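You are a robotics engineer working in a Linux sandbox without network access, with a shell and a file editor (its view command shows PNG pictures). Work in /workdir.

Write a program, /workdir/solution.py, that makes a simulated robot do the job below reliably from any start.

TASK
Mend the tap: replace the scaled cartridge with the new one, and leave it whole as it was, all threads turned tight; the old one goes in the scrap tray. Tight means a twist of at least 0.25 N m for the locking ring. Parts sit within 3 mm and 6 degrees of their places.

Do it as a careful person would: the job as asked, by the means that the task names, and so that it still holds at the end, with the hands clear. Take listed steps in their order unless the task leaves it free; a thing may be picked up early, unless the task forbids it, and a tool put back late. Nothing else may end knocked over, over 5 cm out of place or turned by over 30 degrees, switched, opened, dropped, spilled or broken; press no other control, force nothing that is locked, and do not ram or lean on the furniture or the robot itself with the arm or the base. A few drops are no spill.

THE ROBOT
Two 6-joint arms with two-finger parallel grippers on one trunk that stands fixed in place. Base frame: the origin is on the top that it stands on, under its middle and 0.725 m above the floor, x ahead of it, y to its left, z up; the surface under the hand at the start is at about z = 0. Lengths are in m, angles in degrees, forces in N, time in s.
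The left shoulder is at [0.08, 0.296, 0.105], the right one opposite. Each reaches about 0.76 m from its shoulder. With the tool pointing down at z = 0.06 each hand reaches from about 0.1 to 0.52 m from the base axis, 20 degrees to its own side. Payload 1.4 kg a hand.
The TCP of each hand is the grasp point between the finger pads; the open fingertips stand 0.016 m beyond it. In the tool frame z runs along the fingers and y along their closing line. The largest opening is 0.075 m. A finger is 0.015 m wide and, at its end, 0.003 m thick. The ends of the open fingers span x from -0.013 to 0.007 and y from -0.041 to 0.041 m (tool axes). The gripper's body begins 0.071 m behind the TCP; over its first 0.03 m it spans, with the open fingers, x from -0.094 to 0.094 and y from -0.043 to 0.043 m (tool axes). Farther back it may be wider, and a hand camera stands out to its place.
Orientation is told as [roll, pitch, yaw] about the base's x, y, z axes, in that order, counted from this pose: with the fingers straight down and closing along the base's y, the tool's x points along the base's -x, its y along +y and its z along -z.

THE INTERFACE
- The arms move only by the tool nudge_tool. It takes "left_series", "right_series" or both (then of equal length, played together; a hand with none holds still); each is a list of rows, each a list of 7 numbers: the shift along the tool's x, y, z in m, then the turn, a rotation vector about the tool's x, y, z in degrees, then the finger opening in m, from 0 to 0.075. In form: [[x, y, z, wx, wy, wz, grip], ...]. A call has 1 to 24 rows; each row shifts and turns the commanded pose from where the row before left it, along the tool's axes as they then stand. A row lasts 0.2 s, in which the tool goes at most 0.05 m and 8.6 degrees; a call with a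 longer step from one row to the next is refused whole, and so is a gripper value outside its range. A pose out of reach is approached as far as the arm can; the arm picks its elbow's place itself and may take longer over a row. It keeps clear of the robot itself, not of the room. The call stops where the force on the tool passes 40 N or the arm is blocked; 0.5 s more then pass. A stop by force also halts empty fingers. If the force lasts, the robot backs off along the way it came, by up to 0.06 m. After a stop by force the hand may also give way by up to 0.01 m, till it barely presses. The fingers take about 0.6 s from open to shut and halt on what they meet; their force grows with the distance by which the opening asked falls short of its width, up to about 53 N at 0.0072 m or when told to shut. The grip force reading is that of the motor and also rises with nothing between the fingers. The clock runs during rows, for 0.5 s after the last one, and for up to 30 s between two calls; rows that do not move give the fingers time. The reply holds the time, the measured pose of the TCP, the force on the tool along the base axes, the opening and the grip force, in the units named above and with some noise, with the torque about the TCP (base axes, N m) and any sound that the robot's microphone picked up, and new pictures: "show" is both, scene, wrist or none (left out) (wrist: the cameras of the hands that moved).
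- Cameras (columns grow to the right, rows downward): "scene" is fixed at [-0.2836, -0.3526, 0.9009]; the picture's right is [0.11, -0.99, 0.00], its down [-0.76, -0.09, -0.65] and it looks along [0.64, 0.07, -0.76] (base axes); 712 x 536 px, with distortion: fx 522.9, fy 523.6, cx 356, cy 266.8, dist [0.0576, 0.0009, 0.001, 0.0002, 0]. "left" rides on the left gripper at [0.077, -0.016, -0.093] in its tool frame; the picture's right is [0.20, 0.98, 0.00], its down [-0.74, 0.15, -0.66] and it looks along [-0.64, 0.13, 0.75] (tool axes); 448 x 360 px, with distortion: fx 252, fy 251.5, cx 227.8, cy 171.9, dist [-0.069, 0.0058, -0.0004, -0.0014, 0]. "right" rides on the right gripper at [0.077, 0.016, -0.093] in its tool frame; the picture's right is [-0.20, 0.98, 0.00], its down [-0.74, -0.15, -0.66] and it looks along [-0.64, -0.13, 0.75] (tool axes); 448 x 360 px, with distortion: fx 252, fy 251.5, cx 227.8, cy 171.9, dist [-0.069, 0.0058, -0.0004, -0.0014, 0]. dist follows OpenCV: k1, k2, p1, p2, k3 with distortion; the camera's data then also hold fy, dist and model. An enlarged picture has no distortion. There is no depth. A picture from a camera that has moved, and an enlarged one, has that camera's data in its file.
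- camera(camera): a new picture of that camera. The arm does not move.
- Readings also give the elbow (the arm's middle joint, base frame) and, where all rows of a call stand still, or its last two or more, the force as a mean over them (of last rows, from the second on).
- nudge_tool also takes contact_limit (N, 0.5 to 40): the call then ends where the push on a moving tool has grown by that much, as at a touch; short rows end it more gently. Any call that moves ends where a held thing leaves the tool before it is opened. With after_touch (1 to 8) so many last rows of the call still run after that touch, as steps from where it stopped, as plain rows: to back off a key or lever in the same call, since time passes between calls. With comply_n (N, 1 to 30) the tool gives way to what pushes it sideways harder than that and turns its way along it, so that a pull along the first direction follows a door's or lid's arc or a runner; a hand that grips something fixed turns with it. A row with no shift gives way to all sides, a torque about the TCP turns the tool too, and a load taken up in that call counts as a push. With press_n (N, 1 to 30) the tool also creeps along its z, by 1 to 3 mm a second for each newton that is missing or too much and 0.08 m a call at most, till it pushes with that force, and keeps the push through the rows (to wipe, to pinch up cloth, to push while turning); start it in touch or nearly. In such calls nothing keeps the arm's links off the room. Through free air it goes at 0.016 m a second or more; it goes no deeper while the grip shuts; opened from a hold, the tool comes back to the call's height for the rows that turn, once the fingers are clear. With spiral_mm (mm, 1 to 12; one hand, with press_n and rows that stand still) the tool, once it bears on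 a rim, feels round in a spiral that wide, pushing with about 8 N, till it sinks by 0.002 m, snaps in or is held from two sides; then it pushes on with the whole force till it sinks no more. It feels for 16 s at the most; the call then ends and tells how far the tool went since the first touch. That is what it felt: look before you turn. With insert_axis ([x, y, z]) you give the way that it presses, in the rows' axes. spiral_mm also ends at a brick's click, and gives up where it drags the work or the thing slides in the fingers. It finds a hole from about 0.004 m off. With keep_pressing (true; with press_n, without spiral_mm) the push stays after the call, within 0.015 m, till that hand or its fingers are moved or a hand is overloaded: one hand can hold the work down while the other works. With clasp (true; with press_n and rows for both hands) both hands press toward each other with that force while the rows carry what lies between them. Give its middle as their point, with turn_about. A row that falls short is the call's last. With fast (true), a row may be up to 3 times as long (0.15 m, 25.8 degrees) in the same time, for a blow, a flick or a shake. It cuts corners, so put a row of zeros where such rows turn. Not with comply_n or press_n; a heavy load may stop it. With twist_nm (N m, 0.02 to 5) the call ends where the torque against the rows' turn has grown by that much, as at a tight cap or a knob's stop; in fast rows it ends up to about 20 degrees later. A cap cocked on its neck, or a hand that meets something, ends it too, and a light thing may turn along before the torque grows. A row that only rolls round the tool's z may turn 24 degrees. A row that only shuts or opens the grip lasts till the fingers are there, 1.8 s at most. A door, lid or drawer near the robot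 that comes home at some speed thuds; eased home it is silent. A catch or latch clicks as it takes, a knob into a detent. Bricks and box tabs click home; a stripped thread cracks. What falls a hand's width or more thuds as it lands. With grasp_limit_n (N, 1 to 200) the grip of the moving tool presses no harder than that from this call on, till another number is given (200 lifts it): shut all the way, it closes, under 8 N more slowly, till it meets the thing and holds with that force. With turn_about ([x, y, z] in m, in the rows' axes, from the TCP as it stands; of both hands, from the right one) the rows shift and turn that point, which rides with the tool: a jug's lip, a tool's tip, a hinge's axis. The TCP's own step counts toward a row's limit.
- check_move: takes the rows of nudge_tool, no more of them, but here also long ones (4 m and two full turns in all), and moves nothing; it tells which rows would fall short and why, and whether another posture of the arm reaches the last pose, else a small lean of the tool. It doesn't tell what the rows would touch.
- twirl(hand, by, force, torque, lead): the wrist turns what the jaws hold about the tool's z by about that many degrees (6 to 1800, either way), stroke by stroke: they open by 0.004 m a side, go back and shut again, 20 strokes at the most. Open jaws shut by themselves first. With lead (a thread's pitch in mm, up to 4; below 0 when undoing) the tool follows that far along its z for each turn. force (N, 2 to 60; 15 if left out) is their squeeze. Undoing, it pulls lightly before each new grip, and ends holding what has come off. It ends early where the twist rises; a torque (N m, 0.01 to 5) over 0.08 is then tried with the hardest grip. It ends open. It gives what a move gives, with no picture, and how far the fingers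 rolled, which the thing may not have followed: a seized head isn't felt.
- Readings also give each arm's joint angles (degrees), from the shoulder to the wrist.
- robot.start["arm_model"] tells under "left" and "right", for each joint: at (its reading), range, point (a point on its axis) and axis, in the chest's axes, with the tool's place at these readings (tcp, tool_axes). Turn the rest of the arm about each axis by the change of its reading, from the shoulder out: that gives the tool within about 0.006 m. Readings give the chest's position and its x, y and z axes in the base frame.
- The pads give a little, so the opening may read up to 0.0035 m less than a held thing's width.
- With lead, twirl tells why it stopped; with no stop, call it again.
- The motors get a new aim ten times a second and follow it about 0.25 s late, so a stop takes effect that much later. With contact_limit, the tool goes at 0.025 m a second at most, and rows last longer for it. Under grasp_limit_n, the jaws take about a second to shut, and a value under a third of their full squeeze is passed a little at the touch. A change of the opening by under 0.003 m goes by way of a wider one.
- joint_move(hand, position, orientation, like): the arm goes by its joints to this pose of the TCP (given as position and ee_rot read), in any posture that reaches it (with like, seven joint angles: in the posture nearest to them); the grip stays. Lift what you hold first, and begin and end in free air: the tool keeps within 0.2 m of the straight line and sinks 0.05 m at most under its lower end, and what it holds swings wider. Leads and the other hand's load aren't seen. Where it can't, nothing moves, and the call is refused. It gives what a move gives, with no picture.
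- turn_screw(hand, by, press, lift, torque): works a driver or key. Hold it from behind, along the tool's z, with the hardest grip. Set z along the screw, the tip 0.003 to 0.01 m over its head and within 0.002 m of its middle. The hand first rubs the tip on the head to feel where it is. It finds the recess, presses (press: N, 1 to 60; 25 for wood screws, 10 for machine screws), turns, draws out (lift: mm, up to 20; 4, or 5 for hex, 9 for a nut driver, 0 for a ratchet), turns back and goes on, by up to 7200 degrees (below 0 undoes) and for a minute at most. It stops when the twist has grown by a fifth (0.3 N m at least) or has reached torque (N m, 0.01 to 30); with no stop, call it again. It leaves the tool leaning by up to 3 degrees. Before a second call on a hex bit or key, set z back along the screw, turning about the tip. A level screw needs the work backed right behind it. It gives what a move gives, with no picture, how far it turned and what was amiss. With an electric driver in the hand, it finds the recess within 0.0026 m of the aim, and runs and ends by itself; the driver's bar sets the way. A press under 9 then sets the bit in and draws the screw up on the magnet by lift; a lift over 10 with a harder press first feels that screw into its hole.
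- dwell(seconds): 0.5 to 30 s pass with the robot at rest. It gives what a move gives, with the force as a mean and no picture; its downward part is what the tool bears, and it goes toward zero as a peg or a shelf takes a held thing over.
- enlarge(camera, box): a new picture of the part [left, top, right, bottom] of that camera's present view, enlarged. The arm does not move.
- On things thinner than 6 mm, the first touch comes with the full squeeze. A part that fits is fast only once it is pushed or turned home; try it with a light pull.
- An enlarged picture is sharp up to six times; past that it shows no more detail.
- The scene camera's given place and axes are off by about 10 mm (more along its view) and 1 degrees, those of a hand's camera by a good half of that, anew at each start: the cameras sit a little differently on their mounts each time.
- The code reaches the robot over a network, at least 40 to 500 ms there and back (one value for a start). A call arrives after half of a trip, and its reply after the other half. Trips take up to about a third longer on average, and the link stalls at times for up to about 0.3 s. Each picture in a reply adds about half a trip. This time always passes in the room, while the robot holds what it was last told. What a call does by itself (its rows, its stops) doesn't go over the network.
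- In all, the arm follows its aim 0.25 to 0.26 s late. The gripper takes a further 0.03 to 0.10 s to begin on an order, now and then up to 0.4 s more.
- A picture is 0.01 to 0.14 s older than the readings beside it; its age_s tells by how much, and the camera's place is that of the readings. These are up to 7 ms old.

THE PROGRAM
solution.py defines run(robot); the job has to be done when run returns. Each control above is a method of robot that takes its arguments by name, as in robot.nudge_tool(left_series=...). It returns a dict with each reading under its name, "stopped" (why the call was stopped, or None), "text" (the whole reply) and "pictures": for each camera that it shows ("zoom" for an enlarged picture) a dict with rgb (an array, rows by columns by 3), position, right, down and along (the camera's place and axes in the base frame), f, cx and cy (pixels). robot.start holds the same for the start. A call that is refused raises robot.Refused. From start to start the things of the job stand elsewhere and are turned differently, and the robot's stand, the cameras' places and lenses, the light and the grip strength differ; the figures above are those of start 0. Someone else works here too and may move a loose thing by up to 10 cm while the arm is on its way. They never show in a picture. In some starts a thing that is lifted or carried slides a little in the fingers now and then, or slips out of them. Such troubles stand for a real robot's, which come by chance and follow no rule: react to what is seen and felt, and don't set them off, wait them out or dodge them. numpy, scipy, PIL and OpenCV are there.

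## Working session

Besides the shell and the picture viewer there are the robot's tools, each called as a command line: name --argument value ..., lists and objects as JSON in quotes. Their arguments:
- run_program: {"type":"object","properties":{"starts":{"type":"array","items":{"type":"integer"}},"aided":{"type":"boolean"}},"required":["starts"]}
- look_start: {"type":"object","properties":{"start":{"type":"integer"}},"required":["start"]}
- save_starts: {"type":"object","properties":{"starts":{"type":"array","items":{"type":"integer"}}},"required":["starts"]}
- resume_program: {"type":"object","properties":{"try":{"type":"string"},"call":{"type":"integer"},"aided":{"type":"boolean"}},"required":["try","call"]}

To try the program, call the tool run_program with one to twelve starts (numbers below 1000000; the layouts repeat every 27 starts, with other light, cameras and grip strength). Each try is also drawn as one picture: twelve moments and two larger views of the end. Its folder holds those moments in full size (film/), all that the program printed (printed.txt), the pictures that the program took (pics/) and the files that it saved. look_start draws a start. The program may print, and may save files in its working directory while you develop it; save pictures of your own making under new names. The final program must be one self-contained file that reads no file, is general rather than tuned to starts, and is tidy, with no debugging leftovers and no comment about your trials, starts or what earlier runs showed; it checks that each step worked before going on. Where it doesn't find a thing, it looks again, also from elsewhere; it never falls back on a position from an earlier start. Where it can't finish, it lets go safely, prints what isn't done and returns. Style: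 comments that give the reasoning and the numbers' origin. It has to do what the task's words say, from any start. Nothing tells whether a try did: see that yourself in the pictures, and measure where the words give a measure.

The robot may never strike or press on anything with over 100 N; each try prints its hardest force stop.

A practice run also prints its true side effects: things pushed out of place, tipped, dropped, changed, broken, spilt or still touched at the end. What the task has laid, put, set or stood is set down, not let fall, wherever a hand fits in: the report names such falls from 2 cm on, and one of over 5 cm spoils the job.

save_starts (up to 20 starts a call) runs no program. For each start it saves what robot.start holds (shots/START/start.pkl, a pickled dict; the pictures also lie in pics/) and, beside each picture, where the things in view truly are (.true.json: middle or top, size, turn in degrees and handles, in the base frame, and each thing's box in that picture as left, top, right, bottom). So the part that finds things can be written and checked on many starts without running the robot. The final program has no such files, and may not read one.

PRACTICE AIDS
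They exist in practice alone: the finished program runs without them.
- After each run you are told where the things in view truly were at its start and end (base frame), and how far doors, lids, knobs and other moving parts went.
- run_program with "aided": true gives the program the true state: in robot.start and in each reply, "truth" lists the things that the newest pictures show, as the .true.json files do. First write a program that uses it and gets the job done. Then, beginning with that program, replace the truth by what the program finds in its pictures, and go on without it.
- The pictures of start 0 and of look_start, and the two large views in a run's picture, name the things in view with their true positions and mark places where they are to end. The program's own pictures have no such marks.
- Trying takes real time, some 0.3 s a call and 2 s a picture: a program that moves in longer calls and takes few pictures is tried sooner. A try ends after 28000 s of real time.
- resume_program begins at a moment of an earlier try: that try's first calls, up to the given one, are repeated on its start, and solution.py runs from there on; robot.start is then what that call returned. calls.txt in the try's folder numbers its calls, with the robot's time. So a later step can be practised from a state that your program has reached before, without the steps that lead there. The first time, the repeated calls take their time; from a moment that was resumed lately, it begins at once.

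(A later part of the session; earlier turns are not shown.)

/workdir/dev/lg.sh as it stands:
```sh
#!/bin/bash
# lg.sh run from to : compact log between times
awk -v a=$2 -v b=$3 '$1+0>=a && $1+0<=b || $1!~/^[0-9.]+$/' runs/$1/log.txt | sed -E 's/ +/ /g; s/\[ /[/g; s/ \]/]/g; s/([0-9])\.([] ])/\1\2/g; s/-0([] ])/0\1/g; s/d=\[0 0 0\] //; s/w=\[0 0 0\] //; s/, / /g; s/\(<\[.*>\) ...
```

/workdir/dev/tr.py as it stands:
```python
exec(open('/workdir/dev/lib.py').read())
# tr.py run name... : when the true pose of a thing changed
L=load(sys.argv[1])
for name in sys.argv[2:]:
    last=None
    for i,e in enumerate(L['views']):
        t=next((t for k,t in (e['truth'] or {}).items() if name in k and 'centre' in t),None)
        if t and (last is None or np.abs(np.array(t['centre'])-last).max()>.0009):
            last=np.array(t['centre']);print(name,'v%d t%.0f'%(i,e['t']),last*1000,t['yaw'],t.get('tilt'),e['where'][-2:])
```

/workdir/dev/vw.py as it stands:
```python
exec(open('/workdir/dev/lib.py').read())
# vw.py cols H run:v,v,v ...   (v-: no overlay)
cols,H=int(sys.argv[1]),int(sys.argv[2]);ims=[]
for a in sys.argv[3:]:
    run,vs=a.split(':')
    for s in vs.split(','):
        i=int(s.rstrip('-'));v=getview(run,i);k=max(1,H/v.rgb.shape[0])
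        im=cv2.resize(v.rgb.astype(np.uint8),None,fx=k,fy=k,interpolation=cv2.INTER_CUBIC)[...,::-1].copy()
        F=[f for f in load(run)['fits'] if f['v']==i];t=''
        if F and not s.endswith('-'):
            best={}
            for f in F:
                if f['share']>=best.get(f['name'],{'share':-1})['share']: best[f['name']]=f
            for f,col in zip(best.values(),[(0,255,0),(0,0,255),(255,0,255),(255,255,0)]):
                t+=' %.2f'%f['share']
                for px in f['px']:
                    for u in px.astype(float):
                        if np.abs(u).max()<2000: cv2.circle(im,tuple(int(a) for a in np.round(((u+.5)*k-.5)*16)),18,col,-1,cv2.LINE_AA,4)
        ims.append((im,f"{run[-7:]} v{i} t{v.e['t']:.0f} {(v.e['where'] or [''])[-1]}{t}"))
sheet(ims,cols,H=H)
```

```bash
cd /workdir; dev/lg.sh 017_start33 1060 1074 200 | grep -v -E "CALIB|LOOKOUT" | tail -9; echo ---45; dev/lg.sh 017_start45 295 314 170 | grep -v -E "CALIB|LOOKOUT" | tail -12; grep -E " (seek) v" runs/017_start45/log.txt | awk '$1>384 && $1<400' | sed -E 's/ +/ /g; s/moved.*->//' | cut -c1-110 | head -8; echo ---48; dev/lg.sh 017_start48 61 212 150 | grep -E "#|HOVER|PICK|PRINT|SEARCH" | grep -v check | head -50;  python3 dev/tr.py 017_start48 leaf
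```

```text
1071.0 #893 r 1r g=0 gl30 -> p=[410.4 -103.8 23.2] e=[2.1 1.2 -2.2] F=[-0.2 -0.8 -0.2] Tz=0.02 o=43.1
1072.3 #894 r 4r d=[0.5 0.9 -25] g=0 -> p=[409.7 -104.1 40.7] e=[1.8 1.8 -2.2] F=[-1.1 -0.6 -2.1] Tz=-0.02 o=43.1
1073.1 #895 r 1r d=[-0.5 0.6 -7.5] w=[-0.3 -0.6 0] g=0 -> p=[409 -103.3 45.6] e=[1.8 1.7 -2.1] F=[-5.0 -2.4 -2.8] Tz=0.01 o=43.1
1073.1 fit v284 handle 0.64/39 [-0.4 -0.9 1.2][0 0.1 -0.1] -> <[408.5 -102.8 24.8][1.2 -2.1 103.2]>
1073.1 seek v284 handle 0.69/42 [-0.5 -1.1 0.7][-0.4 0.1 -0.1] -> <[408.8 -102.8 24.4][0.9 -2.1 103.2]>
1073.1 PUT_ON handle
1073.1 CHOOSE right handle <[271.6 -48.3 91.7][-1.3 1.8 -89.9]> (<[-0.4 -0.1 21.2][179.7 0 74.6]>)
1073.1 PRINT Trouble: the hand cannot bring the handle to its seat.
1073.1 RECOVER handle
---45
 305.3 seek v74 ring 0.85/120 [-1 -0.9 -0.2][-0.3 0.2 0] -> <[238.8 -140.3 -1.1][0.6 0.1 0]>
 307.1 #190 r 1r d=[1.6 0.8 13.9] w=[-0.1 -0.2 -0.1] g=65 -> p=[242.5 -134.4 42.1] e=[0.6 -2.9 60.0] F=[0.3 0.4 7.5] Tz=0.0 o=64.9
 308.1 #191 r 1r d=[7.5 0.1 6.8] w=[0.2 2.4 0] g=65 -> p=[241.5 -135 41.8] e=[0.5 -2.6 60.4] F=[-2.3 -2.9 10.8] Tz=0.02 o=64.9
 308.1 TRACK_LOOSE right locking ring
 308.1 seek v75 ring 0.85/120 [-0.2 -0.1 -0.5][-0.2 -0.2 0] -> <[238.5 -140.4 -1.6][0.4 -0.1 0]>
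 310.1 #193 r 2r d=[7.1 -0.3 21.2] w=[0.3 2.2 0.4] g=65 -> p=[243.7 -132.8 36] e=[0.5 -3.6 60.4] F=[-4.3 -5.6 22.9] Tz=0.07 o=64.8
 311.1 #194 r 1r d=[10.3 0.5 15] w=[0.4 3.2 0.4] g=65 -> p=[241.5 -132.9 33.5] e=[0.7 -3.7 60.5] F=[-4.5 -8.4 32.1] Tz=0.22 o=64.9
 311.1 TRACK_LOOSE right locking ring
 311.1 seek v76 ring 0.88/125 [-2.6 -2.6 -4.7][-0.8 0.5 0] -> <[235.9 -143 -6.3][-0.4 0.5 0]>
 313.1 #196 r 2r d=[12.1 -0.4 17.3] w=[0.5 4.3 0.5] g=65 -> p=[241.8 -130 38.6] e=[1.7 -5.0 60.4] F=[-1.8 -0.8 4.7] Tz=0.01 o=64.8 stops so far: 1 the hardest at 43 N STO
 313.1 PRINT Trouble: the right hand was stopped: STOP2
 313.1 RECOVER locking ring
 392.9 seek v95 old_cartridge 0.03/3  <[141.3 113.5 0.8][ 1.2 -0.2 -0. ]>
 392.9 seek v95 old_cartridge 0.05/5  <[175.8 131.2 18.5][169.5 88.8 79.5]>
 392.9 seek v96 old_cartridge 0.37/36  <[224.9 -31.7 0.7][ 1.4 -1.1 -0. ]>
 392.9 seek v96 old_cartridge 0.41/34  <[213.2 -43. 11.2][45.7 88.9 71.7]>
 392.9 seek v97 old_cartridge 0.25/27  <[299.4 -13.6 0.4][ 1.4 -0.7 -0. ]>
 392.9 seek v97 old_cartridge 0.21/23  <[289.7 12.8 13.4][155.2 88.6 66.3]>
 392.9 seek v98 old_cartridge 0.19/20  <[ 62.2 236.3 0.6][1. 2.4 0. ]>
 392.9 seek v98 old_cartridge 0.33/36  <[ 81. 232.6 23.8][-24.9 87.2 159.4]>
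---48
 64.7 #52 r 5r g=0 -> p=[192.4 39.1 166] e=[-0.1 -10.0 68.4] F=[-0.1 0.4 1.2] Tz=0.0 o=0.0
 65.8 #53 r 1r g=71 -> p=[193 39 165.9] e=[-0.2 -10.0 68.5] F=[-1.1 -3.7 -1.2] Tz=0.02 o=71.1
 66.8 #54 r 2r g=71 -> p=[192.7 39 166] e=[-0.1 -10.0 68.5] F=[-0.1 0.5 1.0] Tz=-0.03 o=71.1
 66.8 HOVER right [192.4 39.1 0]
 67.8 #56 r 2r d=[59.3 -0.1 -9.4] w=[-0.1 0 0] g=71 -> p=[172.1 -15.4 165.2] e=[-0.1 -9.8 68.5] F=[1.0 3.0 1.9] Tz=0.0 o=71.1
 67.8 HOVER right [325.4 190.8 0]
 72.1 #60 l 8r d=[48.9 -74.4 -50] w=[-0.1 -14.4 -0.4] g=75 -> p=[239.8 302.2 165.4] e=[0.2 -13.9 0.2] F=[0.6 0.2 0.6] Tz=-0.01 o=74.8
 74.7 #63 r 6r d=[-182.3 -36.8 51.4] w=[1.1 -14.2 6.8] g=71 -> p=[297.9 136.8 167] e=[0.3 -24.2 61.3] F=[-1.1 -3.1 -0.9] Tz=-0.03 o=71.1
 74.7 SEARCH cover dome
 92.0 #80 r 17r d=[312.9 -193 -103.2] w=[13 10.2 60] g=71 -> p=[242.4 -300.2 165.7] e=[-0.2 -14.0 0.0] F=[0.8 1.6 0.8] Tz=0.0 o=71.1
 92.0 HOVER right [408.4 458.6 0]
 107.9 #96 r 18r d=[-287.2 207.5 98.8] w=[-13.8 -13 -63.9] g=71 -> p=[267.7 154.5 164.2] e=[-0.2 -27.1 65.4] F=[1.9 3.5 2.6] Tz=0.04 o=71.1
 107.9 PRINT Trouble: the right hand cannot see the cover dome.
 107.9 HOVER left [394.1 322.3 0]
 115.5 #101 r 18r d=[311 -205.3 -115.1] w=[13.4 13.1 64] g=71 -> p=[239.8 -299.7 164.8] e=[-0.1 -13.8 0.3] F=[2.6 0.6 2.0] Tz=-0.01 o=71.1
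 116.9 #103 l 4r d=[-92.3 9.7 21.1] w=[-0.7 3.9 -3.5] g=75 -> p=[331.2 316.3 166] e=[-0.2 -10.5 3.4] F=[-3.5 -0.1 -1.3] Tz=0.03 o=74.8
 116.9 SEARCH cover dome
 145.7 #135 r 7r d=[6.1 109.3 -1.5] w=[-7.3 -0.2 -33.9] g=71 -> p=[207.4 -197.6 165.6] e=[0.2 -13.7 34.7] F=[1.0 1.2 1.0] Tz=-0.01 o=71.1
 161.2 #152 r 12r d=[14.4 -234.4 -2.5] w=[15.7 -0.3 73.1] g=71 -> p=[198 -414.7 164.2] e=[0.2 -14.1 -39.9] F=[1.0 0.4 0.6] Tz=0.01 o=71.1
 177.7 #169 r 16r d=[22.8 343.5 -5.5] w=[-22.6 0.1 -107.5] g=71 -> p=[121.7 -131.3 164.5] e=[-0.1 -13.7 70.0] F=[1.9 -0.3 0.2] Tz=-0.01 o=71.1
 177.7 HOVER left [484 272.6 0]
 188.4 #181 r 11r d=[14.3 -219 -3.5] w=[14.5 -0.3 68.5] g=71 -> p=[240.8 -299.9 162.5] e=[0.5 -14.0 0.0] F=[1.2 1.0 1.1] Tz=-0.03 o=71.1
 189.9 #183 l 4r d=[-89.4 -33.8 17.4] w=[1.1 0.5 7] g=75 -> p=[426.1 277.2 166.6] e=[0.1 -9.9 -3.1] F=[0.0 0.0 0.9] Tz=0.03 o=74.8
 189.9 SEARCH cover dome
 189.9 HOVER left [504.7 280.5 0]
 196.9 #193 l 2r d=[-17.7 6.7 4.8] w=[0 -0.1 -0.6] g=75 -> p=[443.7 281.3 165.7] e=[-0.1 -10.3 -2.8] F=[-6.2 -0.9 -1.8] Tz=0.03 o=74.8
 196.9 SEARCH cover dome
 196.9 PRINT Trouble: the left hand cannot see the cover dome.
 196.9 HOVER left [509.2 282.4 0]
 202.9 #202 l 1r d=[-5.1 3.7 1.6] w=[-0.2 0.3 -0.6] g=75 -> p=[448.8 283.9 166.3] e=[-0.1 -9.8 -2.4] F=[-4.2 -0.7 -0.9] Tz=0.01 o=74.8
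 202.9 SEARCH cover dome
 202.9 HOVER left [537.5 293.1 0]
 209.8 #211 l 2r d=[-27.6 10.4 6.2] w=[-0.4 -2.2 -1.6] g=75 -> p=[458.2 285.8 170.8] e=[-0.9 -9.5 -0.5] F=[0.9 -0.9 1.6] Tz=0.04 o=74.8 the left forea
 209.8 PRINT Trouble: the left hand was stopped: STOP2
 209.8 HOVER left [537.5 293.1 0]
 211.1 #213 l 3r d=[-17.8 8.4 9.3] w=[-0.8 -2.5 0.3] g=75 -> p=[458.5 287.7 170.5] e=[-0.8 -9.7 -1.0] F=[-21.4 -3.5 -5.3] Tz=0.39 o=74.4 the left fore
 211.1 SEARCH cover dome
 211.1 HOVER left [567 304.2 0]
leaf v0 t0 [505. 116. 133.] -39.0 0 ['find_tap']
leaf v59 t117 [535. 113. 133.] -45.0 0 ['locate', 'hover']
leaf v133 t190 [593.  92. 133.] -54.0 0 ['locate', 'hover']
leaf v141 t197 [602.  92. 133.] -56.0 0 ['locate', 'hover']
leaf v144 t197 [603.  92. 133.] -56.0 0 ['locate', 'see_loose']
leaf v148 t203 [605.  93. 133.] -57.0 0 ['locate', 'hover']
leaf v155 t211 [610.  94. 136.] -57.0 2 ['locate', 'hover']
```

```bash
cd /workdir; python3 dev/vw.py 4 300 017_start45:94-,95,96,102- 017_start48:21-,22,23,24-
```

```text
(no output)
```

View /tmp/m.png

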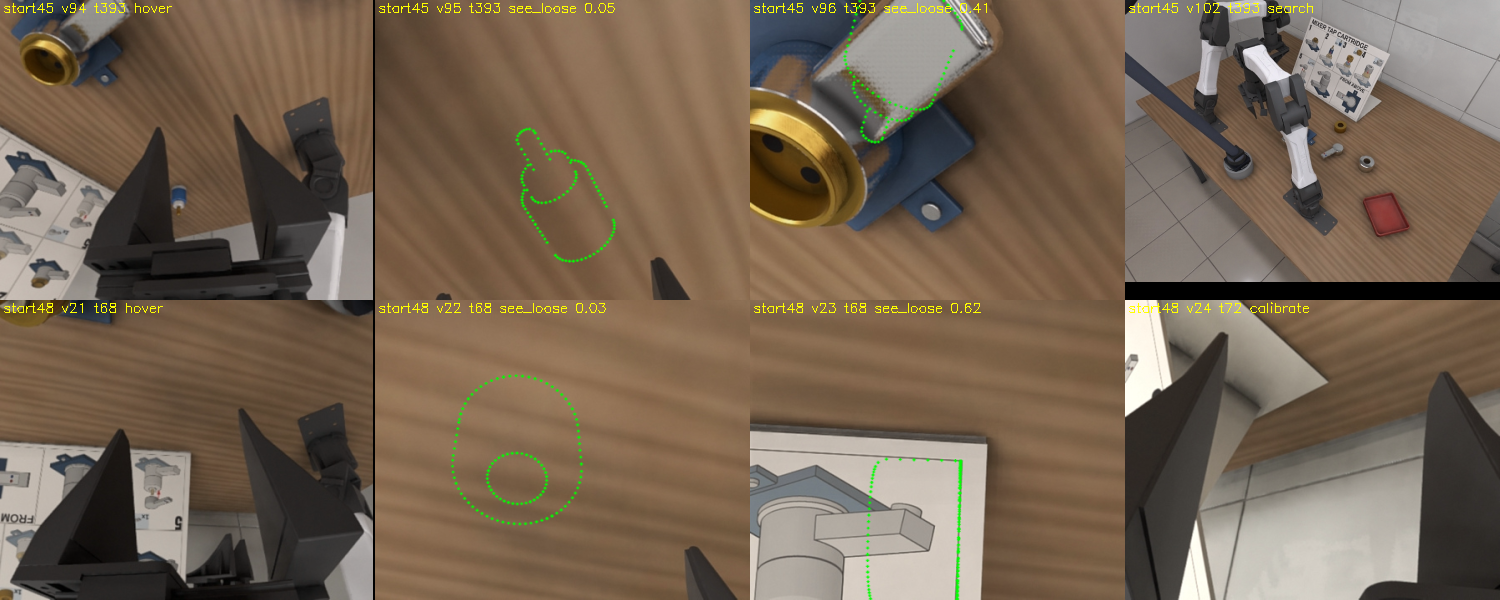

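```bash
cd /workdir; ls dev; wc -l dev/s*.py dev/hook.py; cat dev/build.sh; cat dev/test.json; ls
```

```text
build.sh
e1.py
e2.py
e3.py
e4.py
e5.py
e6.py
e7.py
e8.py
ed.py
ex.py
finger.pkl
hook.py
kin.py
layouts.py
lg.sh
lib.py
mont.py
mv.py
old
old15
old16
s1_base.py
s2_fit.py
s3_arm.py
s4_job.py
sl.sh
state9.pkl
t1.py
t2.py
t3.py
t4.py
t5.py
t6.py
t7.py
t8.py
test.json
tr.py
u1.py
u10.py
u11.py
u2.py
u3.py
u4.py
u5.py
u6.py
u7.py
u8.py
u9.py
vis.py
vw.py
  232 dev/s1_base.py
  462 dev/s2_fit.py
  295 dev/s3_arm.py
  636 dev/s4_job.py
  110 dev/hook.py
 1735 total
#!/bin/bash
cd /workdir; cat dev/s1_base.py dev/s2_fit.py dev/s3_arm.py dev/s4_job.py > solution.py
[ "$1" = final ] || cat dev/hook.py >> solution.py
python3 -m py_compile solution.py && rm -rf __pycache__ && wc -l solution.py
{"drop":["handle","cover dome","locking ring","scaled cartridge","new cartridge"],"p":0.6,"natural":0.4}
dev
pics
runs
shots
solution.py
start0
```

```bash
cd /workdir; cat dev/s1_base.py
```

```text
"""Mend a mixer tap: strip it, scrap the scaled cartridge, fit the new one and rebuild it.

The order is the leaflet's: handle, cover dome, locking ring and cartridge come off, and go
back the other way round. The arm nearest to the tap does the work; the other one only
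passes on what the first cannot reach.

The arm's readings are wrong by millimetres and degrees, but they are steady. So nothing is
aimed by them alone: a hand's camera measures both the held part and its seat, and the hand
moves by the difference. Poses are 4 x 4 matrices in the base frame, lengths are in metres
and angles in degrees. The sizes of the parts were measured from enlarged pictures.
"""
from collections import Counter
from contextlib import suppress
from copy import copy
from itertools import islice, product

import cv2
import numpy as np
from numpy.linalg import inv as inverse
from scipy import ndimage
from scipy.spatial.transform import Rotation

MM = 0.001
UP = np.array([0.0, 0.0, 1.0])
HANGING = np.diag([-1.0, 1.0, -1.0])  # the tool's axes at roll = pitch = yaw = 0


class Trouble(Exception):
    """A step has gone wrong."""


# ---------------------------------------------------------------------------- geometry

def frame(axes=np.eye(3), at=(0, 0, 0)):
    pose = np.eye(4)
    pose[:3, :3], pose[:3, 3] = axes, at
    return pose


def shift(x=0.0, y=0.0, z=0.0):
    return frame(at=(x, y, z))


def turn(x=0.0, y=0.0, z=0.0):
    """The pose of a turn by this rotation vector."""
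    return frame(Rotation.from_rotvec([x, y, z], degrees=True).as_matrix())


def about(point, turned):
    """The same turn, made about a point."""
    return shift(*point) @ turned @ shift(*-point)


def apply(pose, points):
    return np.asarray(points) @ pose[:3, :3].T + pose[:3, 3]


def place(pose):
    return pose[:3, 3]


def angles(pose):
    """The rotation vector of a pose."""
    return Rotation.from_matrix(pose[:3, :3]).as_rotvec(degrees=True)


def length(vector):
    return np.linalg.norm(vector, axis=-1)


def unit(vector):
    return vector / length(vector)[..., None]


def apart(a, b):
    """The distance between points as seen from above."""
    return length(np.asarray(a)[..., :2] - np.asarray(b)[..., :2])


def heading(vector):
    return np.degrees(np.arctan2(vector[1], vector[0]))


def tilt(pose):
    return np.degrees(np.arccos(np.clip(pose[2, 2], -1, 1)))


def upright(pose):
    """The same pose, stood straight on the table."""
    return shift(*place(pose)[:2]) @ turn(z=heading(pose[:3, 0]))


def compass(count):
    """Level unit vectors, evenly spread."""
    angle = np.arange(count) * 2 * np.pi / count
    return np.stack([np.cos(angle), np.sin(angle), 0 * angle], 1)


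def lattice(spans, cell):
    """Offsets that fill a box of these half sizes."""
    steps = [np.arange(-round(span / cell), round(span / cell) + 1) * cell for span in spans]
    return np.stack(np.meshgrid(*steps, indexing="ij"), -1).reshape(-1, 3)


def grid(centre, half, cell, z=0.0):
    """A square of points on a level plane: x grows with the row and y with the column."""
    steps = np.arange(-round(half / cell), round(half / cell) + 1) * cell
    return np.stack(np.meshgrid(centre[0] + steps, centre[1] + steps, [z], indexing="ij"), -1)[:, :, 0]


# ---------------------------------------------------------------------------- pictures

def sample(image, pixels):
    pixels = pixels.astype(np.float32)
    return cv2.remap(image, pixels[..., 0], pixels[..., 1], cv2.INTER_LINEAR, borderMode=cv2.BORDER_REPLICATE)


class View:
    """A picture with the pose and the lens of its camera."""

    def __init__(self, picture, wood=None):
        self.rgb = picture["rgb"].astype(np.float32)
        self.size = np.array(self.rgb.shape[1::-1])
        self.focal = np.array([picture["f"], picture.get("fy", picture["f"])])
        self.centre = np.array([picture["cx"], picture["cy"]])
        self.dist = np.array(picture.get("dist", np.zeros(5)), float)
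        axes = np.array([picture["right"], picture["down"], picture["along"]]).T
        self.pose = frame(Rotation.from_matrix(axes).as_matrix(), picture["position"])
        self.hidden = np.zeros(self.rgb.shape[:2], np.uint8)
        # Logarithms of red and blue over green do not change with brightness, and a colour
        # cast only adds to them. Taking off the table's own values removes the cast.
        red, green, blue = np.moveaxis(cv2.GaussianBlur(self.rgb, (0, 0), 0.7) + 4, -1, 0)
        tint = np.stack([np.log(red / green), np.log(blue / green)], -1)
        self.wood = self.wood_tint(tint) if wood is None else wood
        self.tint = tint - self.wood
        self.fields = {}

    @staticmethod
    def wood_tint(tint):
        """Under a neutral light the table's tint is about (0.23, -0.27); casts add up to 0.12."""
        usual = np.array([0.23, -0.27], np.float32)
        near = tint[length(tint - usual) < 0.17]
        if len(near) < 500:
            return usual
        warmth = near[:, 0] - near[:, 1]  # the floor can be in that range too, but it is paler
        return np.median(near[warmth > np.percentile(warmth, 80) - 0.1], 0)

    @property
    def eye(self):
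        return place(self.pose)

    def pixels(self, points):
        local = apply(inverse(self.pose), points)
        flat = local[..., :2] / np.maximum(local[..., 2:], 1e-3)
        if self.dist.any():
            (x, y), (k1, k2, p1, p2, k3) = np.moveaxis(flat, -1, 0), self.dist
            r2 = np.minimum(x * x + y * y, 4)  # far outside the picture the lens model folds back
            k = 1 + r2 * (k1 + r2 * (k2 + r2 * k3))
            flat = np.stack([x * k + 2 * p1 * x * y + p2 * (r2 + 2 * x * x),
                             y * k + p1 * (r2 + 2 * y * y) + 2 * p2 * x * y], -1)
        return flat * self.focal + self.centre

    def scale(self, point):
        """Pixels per metre at a point."""
        return self.focal[0] / max(apply(inverse(self.pose), point)[2], 0.02)

    def shows(self, pixels, margin=0):
        inside = np.all((pixels >= margin) & (pixels <= self.size - 1 - margin), -1)
        column, row = np.moveaxis(np.clip(pixels, 0, self.size - 1).round().astype(int), -1, 0)
        return inside & (self.hidden[row, column] == 0)

    def hide(self, points):
        """Rule out what lies within the outline of these points, and a millimetre round it."""
        outline = cv2.convexHull(np.clip(self.pixels(points), -9999, 9999).round().astype(np.int32))
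        cv2.fillPoly(self.hidden, [outline], 1)
        cv2.polylines(self.hidden, [outline], True, 1, int(2 * MM * self.scale(points.mean(0))) + 3)

    def colour(self, name):
        """How surely, from 0 to 1, each pixel has this colour.

        Against the table's, the tint of the plate is (-0.48, 0.53), of the new cartridge
        (-0.62, 0.64), of white or grey (-0.23, 0.27), of the tray (0.75, 0.1) and of brass
        (0, -0.6). Each ramp lies between its colour and the nearest other one.
        """
        u, v = np.moveaxis(self.tint, -1, 0)
        ramp = {"wood": lambda: (0.17 - np.hypot(u, v - 0.02)) / 0.05,
                "blue": lambda: ((v - u) / 2 - 0.38) / 0.07,
                "red": lambda: np.minimum(u - 0.17, v + 0.15) / 0.08,
                "brass": lambda: (-0.2 - v) / 0.1}[name]()
        return np.clip(ramp, 0, 1).astype(np.float32)

    def from_above(self, image, points):
        """The values of an image at a grid of points; 0 where the picture does not show them."""
        pixels = self.pixels(points)
        return sample(image, pixels) * self.shows(pixels)

    def ground_is(self, colour, spot, radius):
        """Whether the ground round a spot has this colour, as far as the picture shows it."""
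        cells = grid(spot, radius, 0.003, spot[2])
        seen = self.shows(self.pixels(cells)) & (apart(cells, spot) < radius)
        return seen.sum() < 30 or self.from_above(self.colour(colour), cells)[seen].mean() > 0.8

    def contrast(self, kind):
        """An image that rises where an edge of this kind is crossed outward."""
        red, green, blue = np.moveaxis(self.rgb, -1, 0)
        return {"blue": lambda: red - blue,
                "not blue": lambda: blue - red,
                "red": lambda: (green + blue) / 2 - red,
                "brass": lambda: blue - (red + green) / 2,
                "dark": lambda: self.rgb.mean(2),
                "bright": lambda: -self.rgb.mean(2),
                "any": lambda: self.rgb / np.float32(3 ** 0.5)}[kind]()

    def edge_field(self, kind, blur):
        """Vectors of about unit length that cross the edges of this kind, smeared over some pixels.

        Edges of either sense have their angle doubled, which makes both senses alike. Wood and
        noise, with slopes of under 3 grey levels a pixel, hardly count.
        """
        if (kind, blur) not in self.fields:
            image = np.atleast_3d(self.contrast(kind))
            dx, dy = (ndimage.gaussian_filter(image, (1, 1, 0), order=order) for order in ((0, 1, 0), (1, 0, 0)))
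            power = (dx * dx + dy * dy).sum(2) + 3 ** 2
            if kind == "any":
                field = np.dstack([(dx * dx - dy * dy).sum(2) / power, 2 * (dx * dy).sum(2) / power])
            else:
                field = np.dstack([dx, dy]) / np.sqrt(power)[..., None]
            field[self.hidden > 0] = 0
            field = cv2.GaussianBlur(field, (0, 0), blur) * np.float32(np.hypot(1, blur / 1.5))
            field[[0, -1]] = field[:, [0, -1]] = 0  # so that it is zero outside the picture too
            self.fields[kind, blur] = field
        return self.fields[kind, blur]
```

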